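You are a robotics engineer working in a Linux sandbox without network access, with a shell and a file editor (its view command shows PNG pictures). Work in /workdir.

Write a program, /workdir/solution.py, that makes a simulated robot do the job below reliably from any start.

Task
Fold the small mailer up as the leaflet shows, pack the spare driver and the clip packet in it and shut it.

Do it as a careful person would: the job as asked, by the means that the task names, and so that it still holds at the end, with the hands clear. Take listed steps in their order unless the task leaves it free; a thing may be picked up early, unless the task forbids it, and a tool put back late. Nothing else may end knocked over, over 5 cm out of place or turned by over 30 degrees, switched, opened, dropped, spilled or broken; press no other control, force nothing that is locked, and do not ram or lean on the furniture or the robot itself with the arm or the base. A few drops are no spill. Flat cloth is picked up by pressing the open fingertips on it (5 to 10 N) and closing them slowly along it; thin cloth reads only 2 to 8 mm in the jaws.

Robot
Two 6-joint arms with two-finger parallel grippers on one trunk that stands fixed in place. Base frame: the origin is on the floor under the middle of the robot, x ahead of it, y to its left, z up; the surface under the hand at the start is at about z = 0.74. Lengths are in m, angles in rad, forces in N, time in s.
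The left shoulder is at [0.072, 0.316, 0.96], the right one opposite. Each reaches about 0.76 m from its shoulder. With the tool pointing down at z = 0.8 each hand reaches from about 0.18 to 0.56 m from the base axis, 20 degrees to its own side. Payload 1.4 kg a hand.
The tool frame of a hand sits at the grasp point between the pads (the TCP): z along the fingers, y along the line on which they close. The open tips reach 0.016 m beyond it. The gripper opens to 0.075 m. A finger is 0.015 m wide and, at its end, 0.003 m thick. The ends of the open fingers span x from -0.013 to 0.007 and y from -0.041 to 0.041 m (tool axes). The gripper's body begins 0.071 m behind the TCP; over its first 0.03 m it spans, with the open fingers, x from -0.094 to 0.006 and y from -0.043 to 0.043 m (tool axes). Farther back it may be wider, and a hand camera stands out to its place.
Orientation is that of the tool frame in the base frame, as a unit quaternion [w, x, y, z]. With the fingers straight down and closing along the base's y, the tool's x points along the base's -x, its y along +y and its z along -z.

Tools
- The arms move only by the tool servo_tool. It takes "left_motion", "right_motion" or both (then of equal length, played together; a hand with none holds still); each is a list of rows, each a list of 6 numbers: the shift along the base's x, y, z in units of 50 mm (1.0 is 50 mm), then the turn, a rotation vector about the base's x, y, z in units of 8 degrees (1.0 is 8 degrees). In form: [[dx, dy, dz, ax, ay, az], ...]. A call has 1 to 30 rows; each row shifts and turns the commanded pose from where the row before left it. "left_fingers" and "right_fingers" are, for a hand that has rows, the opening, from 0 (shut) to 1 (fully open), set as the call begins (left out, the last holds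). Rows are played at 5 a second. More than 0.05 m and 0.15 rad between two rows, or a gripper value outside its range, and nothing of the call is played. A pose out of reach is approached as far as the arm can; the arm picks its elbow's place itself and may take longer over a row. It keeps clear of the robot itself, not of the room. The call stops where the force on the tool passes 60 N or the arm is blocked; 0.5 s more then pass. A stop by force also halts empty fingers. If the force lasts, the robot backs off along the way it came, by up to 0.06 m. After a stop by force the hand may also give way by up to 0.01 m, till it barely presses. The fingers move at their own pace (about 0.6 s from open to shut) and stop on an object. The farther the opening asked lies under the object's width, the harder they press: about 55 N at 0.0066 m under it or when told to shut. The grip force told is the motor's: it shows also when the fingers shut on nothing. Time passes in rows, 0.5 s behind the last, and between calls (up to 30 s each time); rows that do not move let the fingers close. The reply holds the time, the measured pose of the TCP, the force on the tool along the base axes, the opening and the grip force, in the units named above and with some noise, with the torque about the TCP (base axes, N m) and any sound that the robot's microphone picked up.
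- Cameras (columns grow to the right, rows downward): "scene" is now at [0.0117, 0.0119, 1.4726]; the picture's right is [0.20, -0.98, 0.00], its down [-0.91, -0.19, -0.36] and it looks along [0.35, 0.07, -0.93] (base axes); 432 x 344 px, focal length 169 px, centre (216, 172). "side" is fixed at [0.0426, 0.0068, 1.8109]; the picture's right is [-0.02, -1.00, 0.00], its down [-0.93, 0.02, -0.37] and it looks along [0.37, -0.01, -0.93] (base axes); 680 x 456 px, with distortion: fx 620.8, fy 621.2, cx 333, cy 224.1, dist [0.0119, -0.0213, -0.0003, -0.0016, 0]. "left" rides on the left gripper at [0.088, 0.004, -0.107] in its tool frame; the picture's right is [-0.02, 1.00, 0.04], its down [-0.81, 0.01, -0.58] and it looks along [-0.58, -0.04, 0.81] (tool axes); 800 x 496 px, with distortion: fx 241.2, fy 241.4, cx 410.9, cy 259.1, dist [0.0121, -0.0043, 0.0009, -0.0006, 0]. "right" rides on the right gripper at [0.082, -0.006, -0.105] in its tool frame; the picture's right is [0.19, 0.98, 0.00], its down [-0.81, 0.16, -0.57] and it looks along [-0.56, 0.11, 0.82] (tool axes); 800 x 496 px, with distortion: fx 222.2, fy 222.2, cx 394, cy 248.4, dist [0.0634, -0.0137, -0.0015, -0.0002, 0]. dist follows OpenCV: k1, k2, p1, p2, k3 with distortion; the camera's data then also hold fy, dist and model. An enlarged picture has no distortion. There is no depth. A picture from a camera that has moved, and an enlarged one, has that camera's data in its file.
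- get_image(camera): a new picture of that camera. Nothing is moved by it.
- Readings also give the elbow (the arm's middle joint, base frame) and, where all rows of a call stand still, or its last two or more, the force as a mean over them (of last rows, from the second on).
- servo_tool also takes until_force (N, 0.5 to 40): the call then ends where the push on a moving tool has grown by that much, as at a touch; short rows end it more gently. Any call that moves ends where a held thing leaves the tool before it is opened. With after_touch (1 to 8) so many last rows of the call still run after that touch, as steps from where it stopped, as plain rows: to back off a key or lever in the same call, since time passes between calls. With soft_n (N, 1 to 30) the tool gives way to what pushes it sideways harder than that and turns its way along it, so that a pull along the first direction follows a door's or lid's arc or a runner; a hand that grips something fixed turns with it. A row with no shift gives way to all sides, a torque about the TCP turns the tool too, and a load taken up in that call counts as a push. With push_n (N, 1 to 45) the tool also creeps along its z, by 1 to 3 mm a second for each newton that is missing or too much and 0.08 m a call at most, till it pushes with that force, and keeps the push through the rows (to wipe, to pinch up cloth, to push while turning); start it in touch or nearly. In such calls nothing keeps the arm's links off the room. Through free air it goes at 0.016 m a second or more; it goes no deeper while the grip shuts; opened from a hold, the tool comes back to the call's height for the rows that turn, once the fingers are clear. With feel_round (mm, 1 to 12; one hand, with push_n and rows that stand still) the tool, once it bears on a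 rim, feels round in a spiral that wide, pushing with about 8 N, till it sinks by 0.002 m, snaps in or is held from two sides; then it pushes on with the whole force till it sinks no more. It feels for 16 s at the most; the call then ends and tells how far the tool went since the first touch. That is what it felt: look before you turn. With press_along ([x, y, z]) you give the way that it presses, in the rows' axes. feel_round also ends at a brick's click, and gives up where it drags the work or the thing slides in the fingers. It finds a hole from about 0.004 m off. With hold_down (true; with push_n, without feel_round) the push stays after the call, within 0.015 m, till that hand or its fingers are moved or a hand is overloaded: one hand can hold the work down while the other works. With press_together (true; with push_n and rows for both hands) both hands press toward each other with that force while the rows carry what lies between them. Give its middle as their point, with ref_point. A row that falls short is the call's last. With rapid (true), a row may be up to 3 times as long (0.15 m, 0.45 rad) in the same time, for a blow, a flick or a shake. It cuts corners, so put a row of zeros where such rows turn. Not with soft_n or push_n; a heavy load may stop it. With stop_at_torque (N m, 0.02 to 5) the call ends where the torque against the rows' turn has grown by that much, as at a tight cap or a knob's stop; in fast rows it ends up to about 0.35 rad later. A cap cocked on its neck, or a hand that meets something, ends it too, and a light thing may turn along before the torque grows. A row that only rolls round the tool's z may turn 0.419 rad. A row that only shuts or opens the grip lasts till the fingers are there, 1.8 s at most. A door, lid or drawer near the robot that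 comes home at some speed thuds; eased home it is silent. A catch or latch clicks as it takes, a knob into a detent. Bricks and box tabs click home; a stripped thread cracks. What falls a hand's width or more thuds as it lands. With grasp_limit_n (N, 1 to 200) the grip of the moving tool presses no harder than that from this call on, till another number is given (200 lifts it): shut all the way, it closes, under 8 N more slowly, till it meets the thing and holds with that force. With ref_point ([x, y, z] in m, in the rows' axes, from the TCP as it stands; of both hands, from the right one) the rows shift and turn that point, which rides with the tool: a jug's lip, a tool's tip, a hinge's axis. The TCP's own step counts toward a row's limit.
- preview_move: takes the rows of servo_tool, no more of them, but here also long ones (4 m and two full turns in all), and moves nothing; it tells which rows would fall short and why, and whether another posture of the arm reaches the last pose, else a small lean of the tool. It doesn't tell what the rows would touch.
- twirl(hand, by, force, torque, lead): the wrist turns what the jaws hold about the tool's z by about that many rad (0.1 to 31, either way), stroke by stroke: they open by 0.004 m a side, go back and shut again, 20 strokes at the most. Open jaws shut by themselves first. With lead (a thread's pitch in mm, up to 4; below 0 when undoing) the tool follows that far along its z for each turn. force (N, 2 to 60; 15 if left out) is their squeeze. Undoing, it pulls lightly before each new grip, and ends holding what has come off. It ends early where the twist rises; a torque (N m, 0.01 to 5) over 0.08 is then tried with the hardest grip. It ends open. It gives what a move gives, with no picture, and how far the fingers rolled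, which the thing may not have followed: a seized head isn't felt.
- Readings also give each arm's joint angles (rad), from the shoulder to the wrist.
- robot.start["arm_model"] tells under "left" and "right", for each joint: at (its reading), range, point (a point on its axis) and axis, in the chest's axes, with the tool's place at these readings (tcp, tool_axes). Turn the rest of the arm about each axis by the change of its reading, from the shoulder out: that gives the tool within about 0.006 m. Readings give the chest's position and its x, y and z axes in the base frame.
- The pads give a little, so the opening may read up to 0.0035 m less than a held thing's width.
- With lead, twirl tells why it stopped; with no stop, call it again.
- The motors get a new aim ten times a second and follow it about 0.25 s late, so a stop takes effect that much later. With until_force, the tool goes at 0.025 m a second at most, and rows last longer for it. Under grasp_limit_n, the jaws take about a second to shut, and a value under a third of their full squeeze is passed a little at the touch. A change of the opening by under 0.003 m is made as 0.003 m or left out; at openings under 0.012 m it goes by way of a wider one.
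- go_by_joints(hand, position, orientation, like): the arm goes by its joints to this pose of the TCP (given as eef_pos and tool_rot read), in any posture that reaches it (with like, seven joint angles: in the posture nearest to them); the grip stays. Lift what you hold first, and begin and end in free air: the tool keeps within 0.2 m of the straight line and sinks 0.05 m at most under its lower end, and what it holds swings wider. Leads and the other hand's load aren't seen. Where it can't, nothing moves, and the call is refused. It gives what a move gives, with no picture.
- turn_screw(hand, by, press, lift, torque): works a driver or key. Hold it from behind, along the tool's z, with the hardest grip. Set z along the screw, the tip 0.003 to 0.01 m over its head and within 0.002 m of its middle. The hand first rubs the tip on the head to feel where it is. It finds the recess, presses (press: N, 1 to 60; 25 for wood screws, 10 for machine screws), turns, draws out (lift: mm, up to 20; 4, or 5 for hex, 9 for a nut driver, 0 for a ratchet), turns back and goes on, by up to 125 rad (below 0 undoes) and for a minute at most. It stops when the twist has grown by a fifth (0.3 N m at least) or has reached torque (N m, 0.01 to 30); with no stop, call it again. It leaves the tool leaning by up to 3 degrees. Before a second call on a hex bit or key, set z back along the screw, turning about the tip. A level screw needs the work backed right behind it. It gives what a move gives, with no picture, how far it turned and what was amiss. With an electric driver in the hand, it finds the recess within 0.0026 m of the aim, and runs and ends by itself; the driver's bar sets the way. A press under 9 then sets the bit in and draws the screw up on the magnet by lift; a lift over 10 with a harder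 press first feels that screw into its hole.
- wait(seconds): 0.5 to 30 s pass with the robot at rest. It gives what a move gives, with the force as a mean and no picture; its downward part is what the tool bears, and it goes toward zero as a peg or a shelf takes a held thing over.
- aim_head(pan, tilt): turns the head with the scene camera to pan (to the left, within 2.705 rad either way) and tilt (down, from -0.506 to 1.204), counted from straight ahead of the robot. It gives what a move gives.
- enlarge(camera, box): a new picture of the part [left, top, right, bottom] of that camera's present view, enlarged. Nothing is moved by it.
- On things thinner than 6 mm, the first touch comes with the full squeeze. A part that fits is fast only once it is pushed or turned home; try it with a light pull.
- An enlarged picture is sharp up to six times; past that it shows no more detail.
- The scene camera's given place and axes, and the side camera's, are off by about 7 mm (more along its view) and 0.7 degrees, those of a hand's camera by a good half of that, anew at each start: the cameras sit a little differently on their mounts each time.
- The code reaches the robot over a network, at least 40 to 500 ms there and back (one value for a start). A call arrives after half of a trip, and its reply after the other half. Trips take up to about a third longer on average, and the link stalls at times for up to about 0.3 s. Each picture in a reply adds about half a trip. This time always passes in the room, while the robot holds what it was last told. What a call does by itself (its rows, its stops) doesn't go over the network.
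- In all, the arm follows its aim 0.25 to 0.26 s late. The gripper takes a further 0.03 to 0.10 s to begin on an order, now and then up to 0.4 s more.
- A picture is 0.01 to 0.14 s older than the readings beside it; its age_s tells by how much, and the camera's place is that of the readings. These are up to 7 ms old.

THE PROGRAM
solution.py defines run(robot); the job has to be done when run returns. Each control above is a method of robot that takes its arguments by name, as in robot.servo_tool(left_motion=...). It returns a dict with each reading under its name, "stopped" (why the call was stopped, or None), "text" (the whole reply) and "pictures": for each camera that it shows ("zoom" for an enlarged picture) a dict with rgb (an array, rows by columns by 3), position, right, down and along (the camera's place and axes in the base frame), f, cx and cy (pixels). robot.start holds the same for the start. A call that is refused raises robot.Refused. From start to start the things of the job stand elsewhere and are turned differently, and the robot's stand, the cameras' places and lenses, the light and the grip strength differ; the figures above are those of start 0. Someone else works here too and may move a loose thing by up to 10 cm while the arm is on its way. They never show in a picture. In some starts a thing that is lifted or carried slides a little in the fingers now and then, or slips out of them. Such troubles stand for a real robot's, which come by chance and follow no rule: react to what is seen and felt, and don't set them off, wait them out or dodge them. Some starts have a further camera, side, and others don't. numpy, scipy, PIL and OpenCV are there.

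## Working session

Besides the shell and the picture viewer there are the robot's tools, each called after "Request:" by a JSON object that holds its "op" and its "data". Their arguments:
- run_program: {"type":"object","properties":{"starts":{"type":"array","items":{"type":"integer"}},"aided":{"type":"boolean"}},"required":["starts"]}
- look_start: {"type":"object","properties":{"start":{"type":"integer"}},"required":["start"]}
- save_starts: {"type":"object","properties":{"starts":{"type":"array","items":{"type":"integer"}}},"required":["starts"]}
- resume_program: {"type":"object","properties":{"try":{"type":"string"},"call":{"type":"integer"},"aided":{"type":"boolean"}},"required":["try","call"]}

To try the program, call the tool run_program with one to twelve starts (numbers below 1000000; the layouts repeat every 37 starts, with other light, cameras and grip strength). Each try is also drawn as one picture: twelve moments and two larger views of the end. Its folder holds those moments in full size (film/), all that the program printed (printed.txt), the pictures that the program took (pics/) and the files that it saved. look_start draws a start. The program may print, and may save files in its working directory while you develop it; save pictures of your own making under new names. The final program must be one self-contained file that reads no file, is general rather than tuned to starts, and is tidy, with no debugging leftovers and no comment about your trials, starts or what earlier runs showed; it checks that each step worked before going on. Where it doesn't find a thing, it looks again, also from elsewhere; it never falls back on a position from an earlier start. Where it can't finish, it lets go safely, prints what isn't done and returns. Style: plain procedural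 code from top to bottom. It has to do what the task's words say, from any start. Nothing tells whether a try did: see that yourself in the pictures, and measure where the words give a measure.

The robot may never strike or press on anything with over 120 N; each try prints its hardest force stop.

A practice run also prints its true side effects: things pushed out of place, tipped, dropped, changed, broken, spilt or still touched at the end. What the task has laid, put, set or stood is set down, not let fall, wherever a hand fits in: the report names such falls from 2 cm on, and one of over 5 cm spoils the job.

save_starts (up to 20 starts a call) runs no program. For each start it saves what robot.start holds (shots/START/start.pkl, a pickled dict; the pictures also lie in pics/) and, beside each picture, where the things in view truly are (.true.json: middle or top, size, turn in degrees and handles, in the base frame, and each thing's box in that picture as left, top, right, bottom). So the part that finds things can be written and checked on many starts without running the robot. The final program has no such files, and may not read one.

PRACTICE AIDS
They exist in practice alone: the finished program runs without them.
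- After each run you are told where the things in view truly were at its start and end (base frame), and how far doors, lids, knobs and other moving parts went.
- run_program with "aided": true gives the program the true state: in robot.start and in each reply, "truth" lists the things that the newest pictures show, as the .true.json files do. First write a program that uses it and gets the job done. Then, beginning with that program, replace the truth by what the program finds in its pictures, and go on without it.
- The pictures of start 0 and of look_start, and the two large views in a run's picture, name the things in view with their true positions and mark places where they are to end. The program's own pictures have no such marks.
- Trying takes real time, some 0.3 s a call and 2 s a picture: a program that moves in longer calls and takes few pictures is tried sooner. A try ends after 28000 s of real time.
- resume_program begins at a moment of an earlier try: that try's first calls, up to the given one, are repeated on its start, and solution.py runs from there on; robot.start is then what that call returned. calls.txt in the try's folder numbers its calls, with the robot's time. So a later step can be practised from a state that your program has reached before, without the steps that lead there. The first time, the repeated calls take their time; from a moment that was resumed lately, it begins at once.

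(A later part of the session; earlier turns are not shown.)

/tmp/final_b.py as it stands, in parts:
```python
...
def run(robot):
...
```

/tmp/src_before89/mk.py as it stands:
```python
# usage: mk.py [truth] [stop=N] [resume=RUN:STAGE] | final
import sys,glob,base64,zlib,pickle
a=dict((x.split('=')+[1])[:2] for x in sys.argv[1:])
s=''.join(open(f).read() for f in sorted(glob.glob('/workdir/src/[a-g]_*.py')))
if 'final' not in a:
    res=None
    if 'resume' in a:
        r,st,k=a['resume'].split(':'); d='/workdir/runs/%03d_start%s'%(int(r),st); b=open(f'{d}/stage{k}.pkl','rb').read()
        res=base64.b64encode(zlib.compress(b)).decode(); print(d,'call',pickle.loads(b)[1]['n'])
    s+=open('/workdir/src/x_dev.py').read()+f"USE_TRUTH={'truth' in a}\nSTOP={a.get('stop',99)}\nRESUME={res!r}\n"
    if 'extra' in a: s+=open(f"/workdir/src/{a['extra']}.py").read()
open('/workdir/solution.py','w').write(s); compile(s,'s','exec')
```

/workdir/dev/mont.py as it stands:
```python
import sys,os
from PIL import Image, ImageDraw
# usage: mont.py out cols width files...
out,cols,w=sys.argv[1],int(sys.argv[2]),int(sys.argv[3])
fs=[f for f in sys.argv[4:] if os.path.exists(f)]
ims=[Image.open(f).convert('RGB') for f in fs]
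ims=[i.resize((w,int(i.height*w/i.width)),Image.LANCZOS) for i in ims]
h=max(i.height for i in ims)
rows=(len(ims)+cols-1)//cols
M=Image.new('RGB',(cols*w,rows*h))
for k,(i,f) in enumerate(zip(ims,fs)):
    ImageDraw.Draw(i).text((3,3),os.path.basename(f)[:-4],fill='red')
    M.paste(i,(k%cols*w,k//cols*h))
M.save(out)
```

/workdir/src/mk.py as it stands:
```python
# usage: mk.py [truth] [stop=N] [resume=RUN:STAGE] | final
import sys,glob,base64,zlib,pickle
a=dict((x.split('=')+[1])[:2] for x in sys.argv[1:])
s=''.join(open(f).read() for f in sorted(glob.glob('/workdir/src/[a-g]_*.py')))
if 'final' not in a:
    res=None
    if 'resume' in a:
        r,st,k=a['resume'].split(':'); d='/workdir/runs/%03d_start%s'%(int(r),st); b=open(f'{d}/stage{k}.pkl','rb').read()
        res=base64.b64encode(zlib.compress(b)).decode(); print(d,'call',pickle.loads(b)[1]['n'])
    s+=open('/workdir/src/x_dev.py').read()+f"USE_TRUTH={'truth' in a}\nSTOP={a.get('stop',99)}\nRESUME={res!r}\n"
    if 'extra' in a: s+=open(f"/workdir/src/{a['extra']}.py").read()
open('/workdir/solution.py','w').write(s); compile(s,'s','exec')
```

```bash
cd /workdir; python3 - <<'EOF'
import glob,subprocess
fs=sorted(glob.glob('/workdir/runs/100_start329/pics/*_zoom.png'))[-15:]
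subprocess.run(['python3','dev/mont.py','v/a.png','5','330',*fs])
EOF
```

```text
(no output)
```

View /workdir/v/a.png

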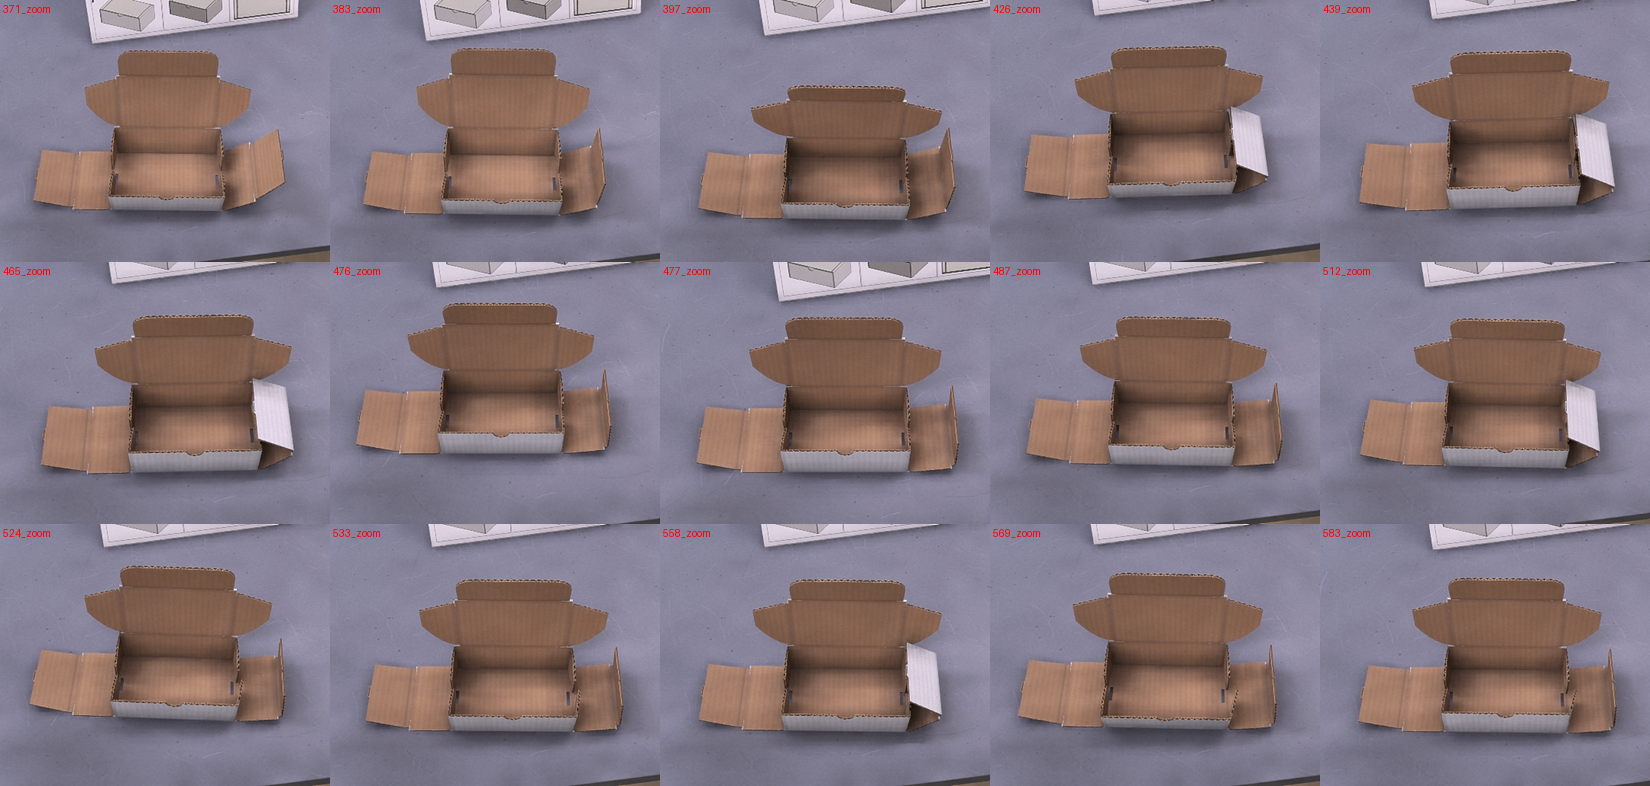

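```bash
cd /workdir; python3 src/mk.py; python3 - <<'EOF'
import glob,subprocess
fs=sorted(glob.glob('/workdir/runs/100_start327/pics/*_zoom.png'))[-10:]
subprocess.run(['python3','dev/mont.py','v/a.png','5','300',*fs])
EOF
```

```text
(no output)
```

View /workdir/v/a.png

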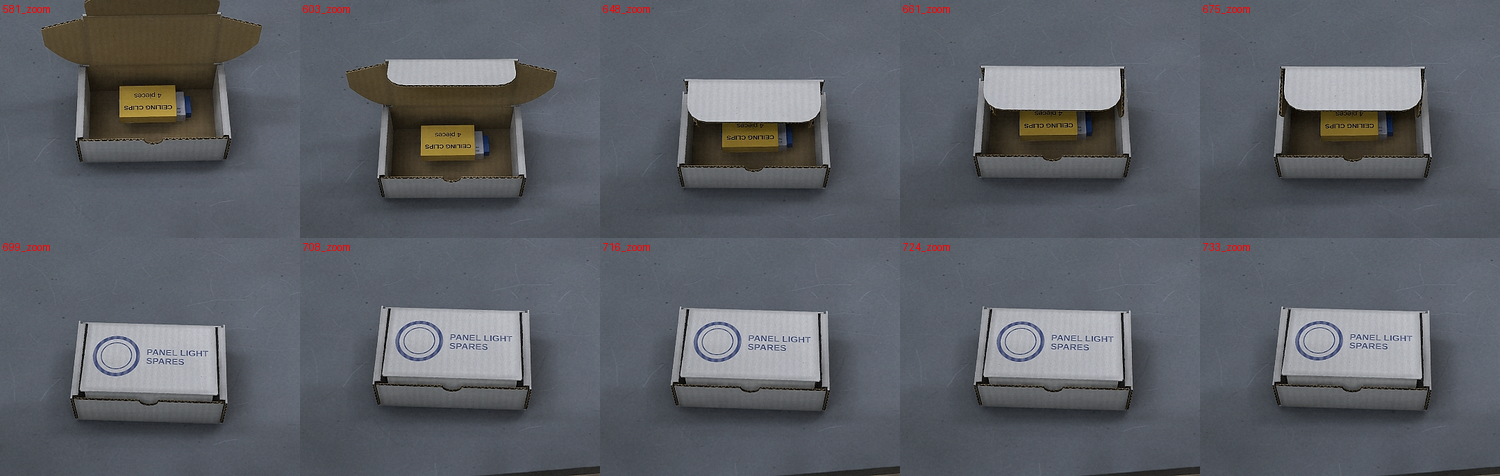

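Request:
{"op": "run_program", "data": {"starts": [321,327,329], "aided": true}}

```text
start 321: the program ran to its end; ended at 1347 s after 618 calls; force stops 0; side effects: none; picture: runs/101_start321/film.png
truly, at the start (base frame, m): small mailer middle [0.531, 0.122, 0.733], turned 17.0 degrees; spare driver middle [0.545, -0.057, 0.742], turned -150.0 degrees; small mailer inside top [0.53, 0.126, 0.735], turned 17.0 degrees; clip packet middle [0.412, 0.477, 0.74], turned -145.0 degrees; small mailer left lid wing middle [0.39, 0.245, 0.733], turned to 0.0 degrees (shut 90.0, open 0.0); small mailer tuck flap middle [0.461, 0.346, 0.733], turned to -0.0 degrees (shut 90.0, open 0.0); small mailer lid middle [0.483, 0.274, 0.733], turned to -0.0 degrees (shut 90.0, open 0.0); small mailer left back ear middle [0.405, 0.165, 0.733], turned to 0.0 degrees (shut 90.0, open 0.0); small mailer back wall middle [0.507, 0.199, 0.733], turned to -0.0 degrees (shut 90.0, open 0.0); small mailer right lid wing middle [0.577, 0.304, 0.733], turned to 0.0 degrees (shut 90.0, open 0.0); small mailer left outer wall middle [0.419, 0.087, 0.733], turned to -0.0 degrees (shut 90.0, open 0.0); small mailer left wall top middle [0.388, 0.077, 0.733], turned to -0.0 degrees (shut 90.0, open 0.0); small mailer left inner wall middle [0.358, 0.068, 0.733], turned to -0.0 degrees (shut 90.0, open 0.0); small mailer right back ear middle [0.61, 0.23, 0.733], turned to 0.0 degrees (shut 90.0, open 0.0); small mailer left front ear middle [0.452, 0.014, 0.733], turned to -0.0 degrees (shut 90.0, open 0.0); small mailer right outer wall middle [0.643, 0.157, 0.733], turned to -0.0 degrees (shut 90.0, open 0.0)
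truly, at the end (base frame, m): small mailer middle [0.457, 0.0, 0.733], turned -94.0 degrees; spare driver middle [0.47, -0.008, 0.745], turned -94.0 degrees; small mailer inside top [0.461, 0.0, 0.735], turned -94.0 degrees; clip packet middle [0.47, -0.007, 0.762], turned 85.0 degrees; small mailer right wall top middle [0.451, -0.085, 0.792], turned to 87.0 degrees (shut 90.0, open 0.0); small mailer right front ear middle [0.422, -0.083, 0.761], turned to 89.4 degrees (shut 90.0, open 0.0); small mailer left wall top middle [0.462, 0.085, 0.792], turned to 87.3 degrees (shut 90.0, open 0.0); small mailer left front ear middle [0.433, 0.087, 0.761], turned to 89.4 degrees (shut 90.0, open 0.0); small mailer right outer wall middle [0.451, -0.089, 0.763], turned to 89.5 degrees (shut 90.0, open 0.0); small mailer right inner wall middle [0.451, -0.081, 0.764], turned to 92.3 degrees (shut 90.0, open 0.0); small mailer left outer wall middle [0.462, 0.088, 0.763], turned to 89.5 degrees (shut 90.0, open 0.0); small mailer right lid wing middle [0.453, -0.072, 0.769], turned to 103.2 degrees (shut 90.0, open 0.0); small mailer left inner wall middle [0.462, 0.081, 0.764], turned to 92.0 degrees (shut 90.0, open 0.0); small mailer left lid wing middle [0.463, 0.076, 0.768], turned to 91.1 degrees (shut 90.0, open 0.0); small mailer right back ear middle [0.479, -0.087, 0.761], turned to 89.5 degrees (shut 90.0, open 0.0); small mailer left back ear middle [0.49, 0.083, 0.761], turned to 89.5 degrees (shut 90.0, open 0.0)
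truly, parts that move: small mailer left lid wing turns from 90 (shut) to 0 (open) degrees: 0 at the start, 0 to 172 on the way, 91.1 at the end; small mailer tuck flap turns from 90 (shut) to 0 (open) degrees: -0 at the start, -0 to 115.8 on the way, 88 at the end; small mailer lid turns from 90 (shut) to 0 (open) degrees: -0 at the start, -1.6 to 91.5 on the way, 91.5 at the end; small mailer left back ear turns from 90 (shut) to 0 (open) degrees: 0 at the start, -42.8 to 147.7 on the way, 89.5 at the end; small mailer back wall turns from 90 (shut) to 0 (open) degrees: -0 at the start, -0 to 152.9 on the way, 91.2 at the end; small mailer right lid wing turns from 90 (shut) to 0 (open) degrees: 0 at the start, -1.2 to 172 on the way, 103.2 at the end; small mailer left outer wall turns from 90 (shut) to 0 (open) degrees: -0 at the start, -1.1 to 90.4 on the way, 89.5 at the end; small mailer left wall top turns from 90 (shut) to 0 (open) degrees: -0 at the start, -0 to 98.9 on the way, 87.3 at the end

start 327: the program ran to its end; ended at 912 s after 386 calls; force stops 0; side effects: none; picture: runs/101_start327/film.png
truly, at the start (base frame, m): small mailer middle [0.442, -0.066, 0.747], turned -103.0 degrees; spare driver middle [0.384, 0.377, 0.754], turned -57.0 degrees; small mailer inside top [0.446, -0.067, 0.748], turned -103.0 degrees; clip packet middle [0.483, -0.384, 0.753], turned -95.0 degrees; small mailer right front ear middle [0.341, -0.154, 0.747], turned to -0.0 degrees (shut 90.0, open 0.0); small mailer right wall top middle [0.409, -0.213, 0.747], turned to -0.0 degrees (shut 90.0, open 0.0); small mailer right outer wall middle [0.416, -0.181, 0.747], turned to -0.0 degrees (shut 90.0, open 0.0); small mailer right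 inner wall middle [0.402, -0.243, 0.747], turned to -0.0 degrees (shut 90.0, open 0.0); small mailer left front ear middle [0.388, 0.056, 0.747], turned to -0.0 degrees (shut 90.0, open 0.0); small mailer front wall middle [0.364, -0.049, 0.747], turned to 0.0 degrees (shut 90.0, open 0.0); small mailer right back ear middle [0.496, -0.188, 0.747], turned to 0.0 degrees (shut 90.0, open 0.0); small mailer left wall top middle [0.475, 0.08, 0.747], turned to -0.0 degrees (shut 90.0, open 0.0); small mailer left inner wall middle [0.482, 0.111, 0.747], turned to -0.0 degrees (shut 90.0, open 0.0); small mailer left outer wall middle [0.468, 0.048, 0.747], turned to -0.0 degrees (shut 90.0, open 0.0); small mailer back wall middle [0.521, -0.084, 0.747], turned to -0.0 degrees (shut 90.0, open 0.0); small mailer right lid wing middle [0.576, -0.197, 0.747], turned to 0.0 degrees (shut 90.0, open 0.0)
truly, at the end (base frame, m): small mailer middle [0.429, 0.005, 0.747], turned -80.0 degrees; spare driver middle [0.384, 0.377, 0.754], turned -57.0 degrees; small mailer inside top [0.433, 0.006, 0.748], turned -80.0 degrees; clip packet middle [0.483, -0.384, 0.753], turned -95.0 degrees; small mailer left inner wall middle [0.398, 0.183, 0.754], turned to 13.2 degrees (shut 90.0, open 0.0); small mailer left lid wing middle [0.511, 0.119, 0.843], turned to 0.0 degrees (shut 90.0, open 0.0); small mailer right inner wall middle [0.461, -0.172, 0.755], turned to 15.8 degrees (shut 90.0, open 0.0); small mailer left wall top middle [0.403, 0.153, 0.747], turned to 1.1 degrees (shut 90.0, open 0.0); small mailer left front ear middle [0.383, 0.083, 0.777], turned to 88.9 degrees (shut 90.0, open 0.0); small mailer left outer wall middle [0.409, 0.121, 0.747], turned to 0.1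 degrees (shut 90.0, open 0.0); small mailer right wall top middle [0.455, -0.143, 0.747], turned to 1.0 degrees (shut 90.0, open 0.0); small mailer right front ear middle [0.413, -0.086, 0.777], turned to 86.4 degrees (shut 90.0, open 0.0); small mailer left back ear middle [0.457, 0.097, 0.782], turned to 87.6 degrees (shut 90.0, open 0.0); small mailer right outer wall middle [0.45, -0.111, 0.747], turned to 0.0 degrees (shut 90.0, open 0.0); small mailer right lid wing middle [0.545, -0.074, 0.844], turned to 0.4 degrees (shut 90.0, open 0.0); small mailer right back ear middle [0.488, -0.076, 0.781], turned to 77.6 degrees (shut 90.0, open 0.0)
truly, parts that move: small mailer right front ear turns from 90 (shut) to 0 (open) degrees: -0 at the start, -54.4 to 148.9 on the way, 86.4 at the end; small mailer right wall top turns from 90 (shut) to 0 (open) degrees: -0 at the start, -0 to 11.1 on the way, 1 at the end; small mailer right outer wall turns from 90 (shut) to 0 (open) degrees: -0 at the start, -0.1 to 0.3 on the way, 0 at the end; small mailer right inner wall turns from 90 (shut) to 0 (open) degrees: -0 at the start, -0.1 to 37 on the way, 15.8 at the end; small mailer left front ear turns from 90 (shut) to 0 (open) degrees: -0 at the start, -50.8 to 151.5 on the way, 88.9 at the end; small mailer front wall turns from 90 (shut) to 0 (open) degrees: 0 at the start, 0 to 153.6 on the way, 83.9 at the end; small mailer right back ear turns from 90 (shut) to 0 (open) degrees: 0 at the start, -24.2 to 130.8 on the way, 77.6 at the end; small mailer left wall top turns from 90 (shut) to 0 (open) degrees: -0 at the start, -0 to 11.6 on the way, 1.1 at the end
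The mailer is not folded, packed and shut: the ears don't stay in.

start 329: the program ran to its end; ended at 1425 s after 638 calls; force stops 0; side effects: none; picture: runs/101_start329/film.png
truly, at the start (base frame, m): small mailer middle [0.463, -0.103, 0.751], turned 138.0 degrees; spare driver middle [0.517, -0.371, 0.759], turned -140.0 degrees; small mailer inside top [0.461, -0.106, 0.753], turned 138.0 degrees; clip packet middle [0.43, 0.157, 0.758], turned 5.0 degrees; small mailer tuck flap middle [0.305, -0.276, 0.751], turned to -0.0 degrees (shut 90.0, open 0.0); small mailer lid middle [0.356, -0.221, 0.751], turned to -0.0 degrees (shut 90.0, open 0.0); small mailer left lid wing middle [0.428, -0.287, 0.751], turned to 0.0 degrees (shut 90.0, open 0.0); small mailer right lid wing middle [0.283, -0.155, 0.751], turned to 0.0 degrees (shut 90.0, open 0.0); small mailer back wall middle [0.409, -0.163, 0.751], turned to -0.0 degrees (shut 90.0, open 0.0); small mailer left back ear middle [0.489, -0.234, 0.751], turned to 0.0 degrees (shut 90.0, open 0.0); small mailer right back ear middle [0.331, -0.089, 0.751], turned to 0.0 degrees (shut 90.0, open 0.0); small mailer left outer wall middle [0.55, -0.182, 0.751], turned to -0.0 degrees (shut 90.0, open 0.0); small mailer left wall top middle [0.574, -0.204, 0.751], turned to -0.0 degrees (shut 90.0, open 0.0); small mailer right outer wall middle [0.376, -0.024, 0.751], turned to -0.0 degrees (shut 90.0, open 0.0); small mailer left inner wall middle [0.597, -0.225, 0.751], turned to -0.0 degrees (shut 90.0, open 0.0); small mailer right wall top middle [0.353, -0.002, 0.751], turned to -0.0 degrees (shut 90.0, open 0.0)
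truly, at the end (base frame, m): small mailer middle [0.417, 0.003, 0.751], turned -95.0 degrees; spare driver middle [0.436, 0.009, 0.762], turned -93.0 degrees; small mailer inside top [0.421, 0.003, 0.753], turned -95.0 degrees; clip packet middle [0.431, 0.006, 0.779], turned -94.0 degrees; small mailer left wall top middle [0.424, 0.088, 0.81], turned to 84.9 degrees (shut 90.0, open 0.0); small mailer right wall top middle [0.41, -0.082, 0.81], turned to 81.4 degrees (shut 90.0, open 0.0); small mailer left front ear middle [0.394, 0.09, 0.779], turned to 89.4 degrees (shut 90.0, open 0.0); small mailer left outer wall middle [0.424, 0.091, 0.78], turned to 89.5 degrees (shut 90.0, open 0.0); small mailer right front ear middle [0.381, -0.08, 0.779], turned to 89.4 degrees (shut 90.0, open 0.0); small mailer right outer wall middle [0.41, -0.085, 0.78], turned to 89.6 degrees (shut 90.0, open 0.0); small mailer left inner wall middle [0.423, 0.084, 0.782], turned to 94.4 degrees (shut 90.0, open 0.0); small mailer left lid wing middle [0.424, 0.079, 0.786], turned to 90.6 degrees (shut 90.0, open 0.0); small mailer right inner wall middle [0.41, -0.078, 0.782], turned to 97.8 degrees (shut 90.0, open 0.0); small mailer right lid wing middle [0.411, -0.074, 0.786], turned to 89.0 degrees (shut 90.0, open 0.0); small mailer right back ear middle [0.438, -0.084, 0.778], turned to 89.5 degrees (shut 90.0, open 0.0); small mailer left back ear middle [0.452, 0.085, 0.778], turned to 89.5 degrees (shut 90.0, open 0.0)
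truly, parts that move: small mailer tuck flap turns from 90 (shut) to 0 (open) degrees: -0 at the start, -0 to 128 on the way, 88.2 at the end; small mailer lid turns from 90 (shut) to 0 (open) degrees: -0 at the start, -7.9 to 91.4 on the way, 91.3 at the end; small mailer left lid wing turns from 90 (shut) to 0 (open) degrees: 0 at the start, -8.7 to 172 on the way, 90.6 at the end; small mailer right lid wing turns from 90 (shut) to 0 (open) degrees: 0 at the start, -1.7 to 172 on the way, 89 at the end; small mailer back wall turns from 90 (shut) to 0 (open) degrees: -0 at the start, -0 to 159.7 on the way, 91.3 at the end; small mailer left back ear turns from 90 (shut) to 0 (open) degrees: 0 at the start, -72.2 to 148.5 on the way, 89.5 at the end; small mailer right back ear turns from 90 (shut) to 0 (open) degrees: 0 at the start, -72.7 to 153.2 on the way, 89.5 at the end; small mailer left outer wall turns from 90 (shut) to 0 (open) degrees: -0 at the start, -0.1 to 90.5 on the way, 89.5 at the end
```

```bash
cd /workdir; wc -l src/*.py; ls runs | tail -20; cat runs/100_start321/printed.txt | tail -30; tail -40 runs/100_start321/calls.txt | cut -c1-250
```

```text
   365 src/a_arm.py
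    61 src/b_model.py
   355 src/c_see.py
   166 src/d_track.py
   319 src/e_items.py
     8 src/ed.py
   496 src/f_folds.py
     4 src/fixcol.py
   159 src/g_main.py
    12 src/mk.py
    12 src/t_data.py
    60 src/t_dry.py
    15 src/t_find.py
    13 src/t_lay.py
    29 src/t_park.py
    24 src/t_park2.py
    12 src/t_pics.py
     5 src/t_show.py
    10 src/t_spot.py
    20 src/t_survey.py
    29 src/t_track.py
     9 src/t_tv.py
   133 src/x_dev.py
    17 src/y1.py
    11 src/y2.py
  2344 total
099_start230
099_start232
099_start233
099_start235
099_start236
100_start296
100_start297
100_start298
100_start299
100_start300
100_start301
100_start305
100_start308
100_start321
100_start327
100_start329
100_start331
101_start321
101_start327
101_start329
The mailer is not packed and shut: an item clings to the fingers.
437 990.0 s enlarge
438 994.9 s servo_tool
439 995.2 s get_image
440 996.7 s servo_tool
441 998.5 s servo_tool
442 1000.2 s servo_tool
443 1001.8 s servo_tool
444 1003.3 s servo_tool
445 1004.7 s servo_tool
446 1011.5 s servo_tool
447 1012.9 s servo_tool
448 1015.9 s servo_tool
449 1018.9 s servo_tool
450 1020.4 s servo_tool
451 1022.8 s servo_tool
452 1025.0 s servo_tool
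453 1026.5 s servo_tool
454 1029.5 s servo_tool
455 1031.1 s servo_tool
456 1033.5 s servo_tool
457 1035.5 s servo_tool
458 1037.0 s servo_tool
459 1040.0 s servo_tool
460 1041.6 s servo_tool
461 1044.0 s servo_tool
462 1046.0 s servo_tool
463 1047.6 s servo_tool
464 1050.6 s servo_tool
465 1052.1 s servo_tool
466 1054.6 s servo_tool
467 1056.7 s servo_tool
468 1058.3 s servo_tool
469 1059.7 s servo_tool
470 1061.1 s servo_tool
471 1063.4 s servo_tool
472 1066.0 s servo_tool
473 1068.8 s servo_tool
474 1070.1 s servo_tool
475 1073.5 s servo_tool
476 1075.0 s servo_tool
```

```bash
cd /workdir; cat src/e_items.py
```

```text
# ---------------------------------------------------------------- the driver and the packet

DRIVER, PACKET = 'spare driver', 'clip packet'
SIZES = {DRIVER: (76, 36, 18), PACKET: (70, 45, 16)}  # roughly, and without the driver's blue terminals
UPRIGHT_GRIPS = [at([0, 0, -CARD], camera) for camera in (0, 180)]


def working_place(yaw):
    """Where the mailer is folded: lid to one side for the first two walls, then lid away from the robot."""
    a, b = S['edge']
    return frame([np.clip(a + 75 + 60 * abs(b), 410, 458), -70 * cos(yaw), S['table']], rz=yaw)


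def tints(view, points):
    """The colours at these points, as logarithms of their ratios to the table's colour."""
    return np.log((colours_at(view, points) + 4) / (S['colours'][view['camera']][0] + 4))


def item_masks(name, top, foot):
    """Maps of what has an item's colour: the packet's yellow, or the driver's white in ever deeper shade."""
    if name == PACKET:
        return [np.all([morph(t[..., 1] - t[..., 2] > least, cv2.MORPH_CLOSE, 5) for t in (top, foot)], 0)
                for least in (.8, 1, 1.2, .6)]
    light, grey = np.clip(128 + 100 * top.mean(2), 0, 255), np.ptp(top, axis=2) < .3
    ground = np.where(grey & (light > 80), light, np.median(np.r_[128, light[grey & (light > 80)]]))
    lighter = light - cv2.medianBlur(ground.astype(np.uint8), 81)
    return [morph(grey & (lighter > least), cv2.MORPH_CLOSE, 7) for least in (19, 10, -10, -40)]


def spot_item(name, view, area):
    """Look for an item in a part of a picture. Notes its pose and tells whether it was found."""
    cell, found = 1.5, []
    masks = item_masks(name, *(tints(view, map_points(area, cell, z - CARD)) for z in (SIZES[name][2], 3)))
    for rank, mask in enumerate(masks):
        for contour in cv2.findContours(morph(mask, cv2.MORPH_OPEN, 7), cv2.RETR_LIST, cv2.CHAIN_APPROX_NONE)[0]:
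            middle, sides, yaw = cv2.minAreaRect((contour[:, 0, ::-1] * cell + [area[0], area[2]]).astype(np.float32))
            item = frame([*middle, S['table']], rz=yaw + 90 * (sides[0] < sides[1]))
            misfit = abs(np.log((np.sort(sides)[::-1] + cell) / SIZES[name][:2])).max()
            ends = tints(view, apply(item, [[(s * (max(sides) / 2 + d), 0, 7) for d in range(1, 12)] for s in (-1, 1)]))
            if misfit < .35 and (name == PACKET or np.mean(ends[..., 2] - ends[..., 0] > .3) > .15):
                found.append((misfit + .04 * rank, item))
    if found:
        S['items'][name] = min(found, key=lambda one: one[0])[1]
    return bool(found)


def around(item):
    x, y, _ = item[:3, 3]
    return x - 160, x + 160, y - 160, y + 160


def find_item(name):
    """Look for an item where it was last seen, then all over the table, then with the hands' cameras."""
    near = S['edge'][0]
    areas = [(near - 80, near + 440, y - 260, y + 260) for y in (-390, 390, 0)]
    areas = [around(S['items'][name])] + areas if name in S['items'] else areas
    stand_by(WIDE, 180)
    for area in areas:
        corners = [(x, y, S['table']) for x, y in product(area[:2], area[2:])]
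        if spot_item(name, close_up(corners, 0), area):
            return
    for place in ((330, 340, 170), (330, 520, 220), (450, 250, 260)):
        stand_by(place)
        for h, s in SIDE.items():
            if spot_item(name, photo(h), (near - 80, near + 440, 300 * s - 350, 300 * s + 350)):
                return
    raise RuntimeError(f'the {name} was not found')


def hovering(way):
    return pose([-40 * way[0, 2], -40 * way[1, 2], 75]) @ way


def fits(h, way):
    """Whether a hand can take a pose and rise from it, with room to spare toward the robot's body and the table."""
    parts = apply(way, [(85, 0, -115), (-70, 40, -85), (-70, -40, -85), (-44, 0, -166)])
    room = min(norm(np.maximum(abs(parts) - [150, 400, 850], 0), axis=1).min(), parts[0, 2] - S['table'] + 15)
    return room > 55 and all(margin(h, T) > .06 for T in (way, pose([10, 0, 35]) @ way, hovering(way)))


def handy_grip(item):
    """The hand and the upright grip with which an item is best taken for packing, or None."""
    h = L if item[1, 3] > 0 else R
    grip = max(UPRIGHT_GRIPS, key=lambda grip: margin(h, item @ grip))
    return (h, grip) if fits(h, item @ grip) else None


def take(h, name, grip):
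    """Look at an item from just above, and close the jaws on it."""
    before = S['items'][name]
    go({h: swing_to(h, hovering(before @ grip))}, {h: 75}, grip=200, step=40, still=2)
    seen = spot_item(name, photo(h), around(before))
    change = inv(before) @ S['items'][name]
    if not seen or norm(change[:3, 3]) > 35 or abs(change[1, 0]) > .3:
        raise InterruptedError(f'the {name} has been moved')
    way = S['items'][name] @ frame(rz=180 * (change[0, 0] < 0)) @ grip
    go({h: raised(way, 25)}, still=1)
    way = pose(shortfall(h, raised(way, 25))) @ way
    go({h: [way, pressed(way, 2)]}, step=10, still=1)
    height = -shortfall(h, way)[2]
    if height > 10:
        raise InterruptedError(f'a finger has come down on the {name}')
    close_jaws(h, raised(way, height + 2), 12)
    carry(h, raised(way, 30), 12)


def carry(h, path, step=25):
    go({h: path}, step=step)
    if gap(h) < 12:
        raise InterruptedError('the jaws are empty')


def put_down(h, way, above):
    """Lower the held item until it bears, open just enough and draw the fingers out. Then shut them, to feel
    whether it clings to one of them."""
    for _ in range(4):
        carry(h, [drawn(way, 20), pressed(way, 1.5)], 10)
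        go({h: way}, {h: gap(h) + 7}, still=3)
        go({h: [drawn(way, 20), above]}, step=14)
        close_jaws(h, above, 12)
        if gap(h) < 12:
            return
    raise RuntimeError('an item clings to the fingers')


def needed_room():
    """The cells of the table's map that the blank and the hands will sweep over."""
    points = map_points()
    needed = (abs(points[..., 1]) < 300) & (points[..., 0] < working_place(0)[0, 3] + 280)
    if not S['folds']['back']:
        shift = turning_place() - apply(S['box'], MIDDLE)
        needed |= np.any([footprint(pose(t * shift) @ S['box']) for t in np.linspace(0, 1, 12)], 0)
    return needed


def distance_from(cells):
    return GRID * cv2.distanceTransform(1 - cells.astype(np.uint8), cv2.DIST_L2, 5)


def is_parked(name):
    x, y, _ = S['items'][name][:3, 3]
    room = sample(distance_from(needed_room()), np.array([[y - AREA[2], x - AREA[0]]]) / GRID)
    return room[0] > 45 and handy_grip(S['items'][name]) is not None


def parking_spots(name):
    """For each hand, the best poses in which an item would be out of the way and handy."""
    points = map_points()
    room = distance_from(needed_room())
    table = distance_from(1 - morph(table_mask(colours_at(photo('scene'), points)), cv2.MORPH_CLOSE, 21))
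    free = (room > 56) & (table > 35) & (behind_edge(points) > 55) & (behind_edge(points) < 330)
    for other, item in S['items'].items():
        free &= (other == name) | (norm(points - item[:3, 3], axis=2) > 115)
    leeway = np.minimum([room, table, behind_edge(points)], 75).sum(0)
    cost = norm(points - S['items'][name][:3, 3], axis=2) - 3 * leeway
    spots = {}
    for h, s in SIDE.items():
        reach = np.hypot(points[..., 0] - 60, points[..., 1] - 300 * s)
        near = (free & (reach < 480) & (points[..., 1] * s > 0))[::5, ::3]
        best = points[::5, ::3][near][cost[::5, ::3][near].argsort()[:60]]
        poses = (frame(p, rz=yaw) for p, yaw in product(best, range(0, 360, 30)))
        spots[h] = [T for T in poses if handy_grip(pose([12, 0, 0]) @ T) and handy_grip(pose([-12, 0, 0]) @ T)]
    return spots


def handover_spots(name, h):
    """Poses between the arms, on the table or on the flat blank, in which this hand can take an item."""
    others = [item[:3, 3] for other, item in S['items'].items() if other != name]
    places = [np.array([x, y * SIDE[h], S['table']]) for y, x in product((30, -10), range(340, 520, 30))]
    free = [p for p in places if behind_edge(p) > 60 and norm(p - others) > 115 and not S['folds']['back']]
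    poses = (frame(p, rz=yaw) for p, yaw in product(free, range(0, 360, 30)))
    return [T for T in poses if any(fits(h, T @ grip) for grip in UPRIGHT_GRIPS)]


def move_item(name, spots):
    """Move an item to one of a hand's spots with the plainest grip that reaches both places, if there is one."""
    options = product((0, -12, 12), (0, -10, 10, -20, 20), range(-40, 41, 10))
    for along, skew, lean in sorted(options, key=lambda option: np.abs(option) @ [2, 2, 1]):
        for h, camera in product(spots, (0, 180)):
            grip = at([along, 0, 6 * sin(abs(lean)) - CARD], camera + skew, lean)
            spot = next((T for T in spots[h] if fits(h, T @ grip)), None) if fits(h, S['items'][name] @ grip) else None
            if spot is not None:
                take(h, name, grip)
                carry(h, swing_to(h, raised(spot @ grip, 30)))
                S['items'][name] = spot
                put_down(h, spot @ grip, raised(spot @ grip, 50))
                return True
    return False


def park(name):
    """Put an item where it is out of the way and handy. Failing that, pass it to a hand that has room for it."""
    spots = parking_spots(name)
    if move_item(name, spots) or move_item(name, {OTHER[h]: handover_spots(name, h) for h in SIDE if spots[h]}):
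        return
    draw_nearer(name)


def draw_nearer(name):
    """Hook a fingertip behind an item that lies too far off for a grip, and pull it toward the shoulder."""
    item = S['items'][name]
    h = L if item[1, 3] > 0 else R
    outward = frame(item[:3, 3], rz=bearing(item[:2, 3] - [60, 300 * SIDE[h]]))
    depth = abs(inv(item) @ outward)[:2, 0] @ [46, 23]
    for lean in range(10, 61, 5):
        behind, pulled, free = (outward @ at([depth + 24 * sin(lean) + x, 0, 3], 90 * SIDE[h], -lean)
                                for x in (14, -70, -60))
        if fits(h, behind) and behind_edge(apply(outward, [-70, 0, 0])) > 50:
            go({h: swing_to(h, hovering(behind))}, {h: 0}, step=40)
            go({h: [raised(behind, 30), behind, pulled, raised(free, 10), raised(free, 75)]}, step=10)
            return
    raise RuntimeError(f'the {name} is out of reach')


def pack(name):
    """Lay an item along the back of the box, the packet on the driver. The hand tilts to get past the lid."""
    h, grip = handy_grip(S['items'][name])
    S['flip'] = h == R
    take(h, name, grip)
    half = (gap(h) + 1) / 2
    height, tilt = (CARD, 23) if name == DRIVER else (SIZES[DRIVER][2], 16)
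    way = frame([0, 22 - half, height], rx=tilt) @ at([0, half, 0], 180)
    over = at([0, -12, 100], 180, -5, -22)
    carry(h, swing_to(h, placed(pose([-240, -10, -45]) @ over)))
    carry(h, placed([pose([-170, -10, 0]) @ over, over]))
    S['items'][name] = S['box'] @ pose([0, 22, 0])
    put_down(h, pose(shortfall(h, placed(over)) * [1, 1, 0]) @ placed(way), placed(over))
    act(L, pose([-150, -10, 20]) @ over)


def is_packed(name):
    x, y, _ = apply(inv(S['box']), S['items'][name][:3, 3])
    return abs(x) < 66 and abs(y) < 42


# ---------------------------------------------------------------- bringing the blank to its place

# Pairs of places on the blank's outline between which two fingertips can hold it: x, y and the outward bearing.
CLASPS = [[(0, -103, 270), (0, 263, 90)], [(0, -103, 270), (-80, 209, 145)], [(0, -103, 270), (80, 209, 35)],
          [(137, -58, 315), (-80, 209, 145)], [(-137, -58, 225), (80, 209, 35)],
          [(137, -58, 315), (-137, 58, 135)], [(-137, -58, 225), (137, 58, 45)]]


def turning_place():
    return np.array([np.interp(S['edge'][0], [180, 250, 380], [395, 445, 505]), 0, S['table']])


def clasp_blank(poses):
    """How the hands can hold the blank by its edges while it goes through these poses: each hand's waypoints and
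    its way out from the edge, in the mailer's frame. A finger that leans more than it must jams on the table."""
    def across(clasp):
        return abs(bearing(poses[3][:2, :2] @ np.subtract(*clasp)[:2]) - 90)

    for clasp in np.roll(sorted(CLASPS + [c[::-1] for c in CLASPS], key=across)[:3], -S['try'], 0):
        ways, aside = {}, {}
        for (h, s), (x, y, out) in zip(SIDE.items(), clasp):
            edge = frame([x, y, -CARD], rz=bearing(np.subtract(*clasp)) - 90)
            leaning = [edge @ at([0, 0, 6 * sin(abs(lean))], 180, -lean, 12 * s, force=(0, -2.5 * s, -3))
                       for lean in sorted(range(-10, 41, 5), key=abs)]
            aside[h] = pose([18 * cos(out), 18 * sin(out), 0])
            fitting = [[way for way in leaning if fits(h, T @ way)] for T in poses]
            if all(fitting) and all(behind_edge(apply(T @ aside[h], [x, y, 0])) > 22 for T in poses):
                ways[h] = np.array([choice[0] for choice in fitting])
        if len(ways) == 2:
            return ways, aside
    return None, None


def slide_blank(shift, turn):
    """Set a fingertip of each hand on the table beside the flat blank, and slide it between them."""
    def beside(h, k):
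        return poses[k] @ aside[h] @ pressed(ways[h][k], 4)

    def holding(h, k, push=1, down=1):
        return poses[k] @ loaded(ways[h][k], ways[h][k][:3, 4] * [push, push, down])

    middle = apply(S['box'], MIDDLE)
    for away, share in product((0, 80, -80), (1, .5, .25)):
        poses = [frame(middle + t * (shift + [away, 0, 0]), rz=t * turn) @ pose(-middle) @ S['box']
                 for t in np.linspace(0, share, 7)]
        ways, aside = clasp_blank(poses)
        if ways:
            break
    else:
        raise RuntimeError('the flat mailer is out of reach')
    go({h: swing_to(h, raised(beside(h, 0), 35)) for h in SIDE}, {L: 0, R: 0}, step=40)
    go({h: [raised(beside(h, 0), 8), beside(h, 0)] for h in SIDE}, step=12)
    ways = {h: pose([0, 0, -shortfall(h, beside(h, 0))[2]]) @ ways[h] for h in SIDE}
    go({h: [holding(h, 0, 1.2, 1.3), holding(h, 0, 2.2, 1.3), holding(h, 0)] for h in SIDE}, step=10, still=1)
    ways = {h: pose(-shortfall(h, holding(h, 0)) @ poses[0][:3, :3]) @ ways[h] for h in SIDE}
    travel = {h: (holding(h, 1) - holding(h, 0))[:3, 5] * [1, 1, 0] for h in SIDE}
    friction = {h: 1.4 * travel[h] / (norm(travel[h]) + .5) for h in SIDE}
    for k in (1, 2, 3, 4, 5, 6, 6):
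        go({h: loaded(holding(h, k), holding(h, k)[:3, 4] + friction[h]) for h in SIDE}, step=14)
        for h in SIDE:
            behind = shortfall(h, holding(h, k)) * [1, 1, 0]
            if norm(behind) > 55:
                raise InterruptedError('a finger is stuck')
            friction[h] += .08 * behind
            friction[h] *= min(1, 5 / (norm(friction[h]) + .01))
    go({h: [holding(h, 6, 0, .7), raised(beside(h, 6), 8), raised(beside(h, 6), 35)] for h in SIDE}, step=15)


def slide_to(goal, yaw, tolerance):
    """Bring the blank's middle to the goal and turn it to yaw, if given. After a poor stroke, hold it elsewhere."""
    S['try'], expected = 0, np.inf
    for stroke in range(16):
        shift = (goal - apply(S['box'], MIDDLE)) * [1, 1, 0]
        turn = 0 if yaw is None else bearing((inv(S['box']) @ frame(rz=yaw))[:, 0])
        size = norm([*shift, 2.5 * turn])
        if size < tolerance + stroke:
            return
        share = min(1, 130 / size)
        S['try'], expected = S['try'] + int(size > expected), size * (1 - share / 2)
        perform(lambda: slide_blank(shift * share, turn * share))
        find_blank()
    raise RuntimeError("the flat mailer doesn't follow the fingers")
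```

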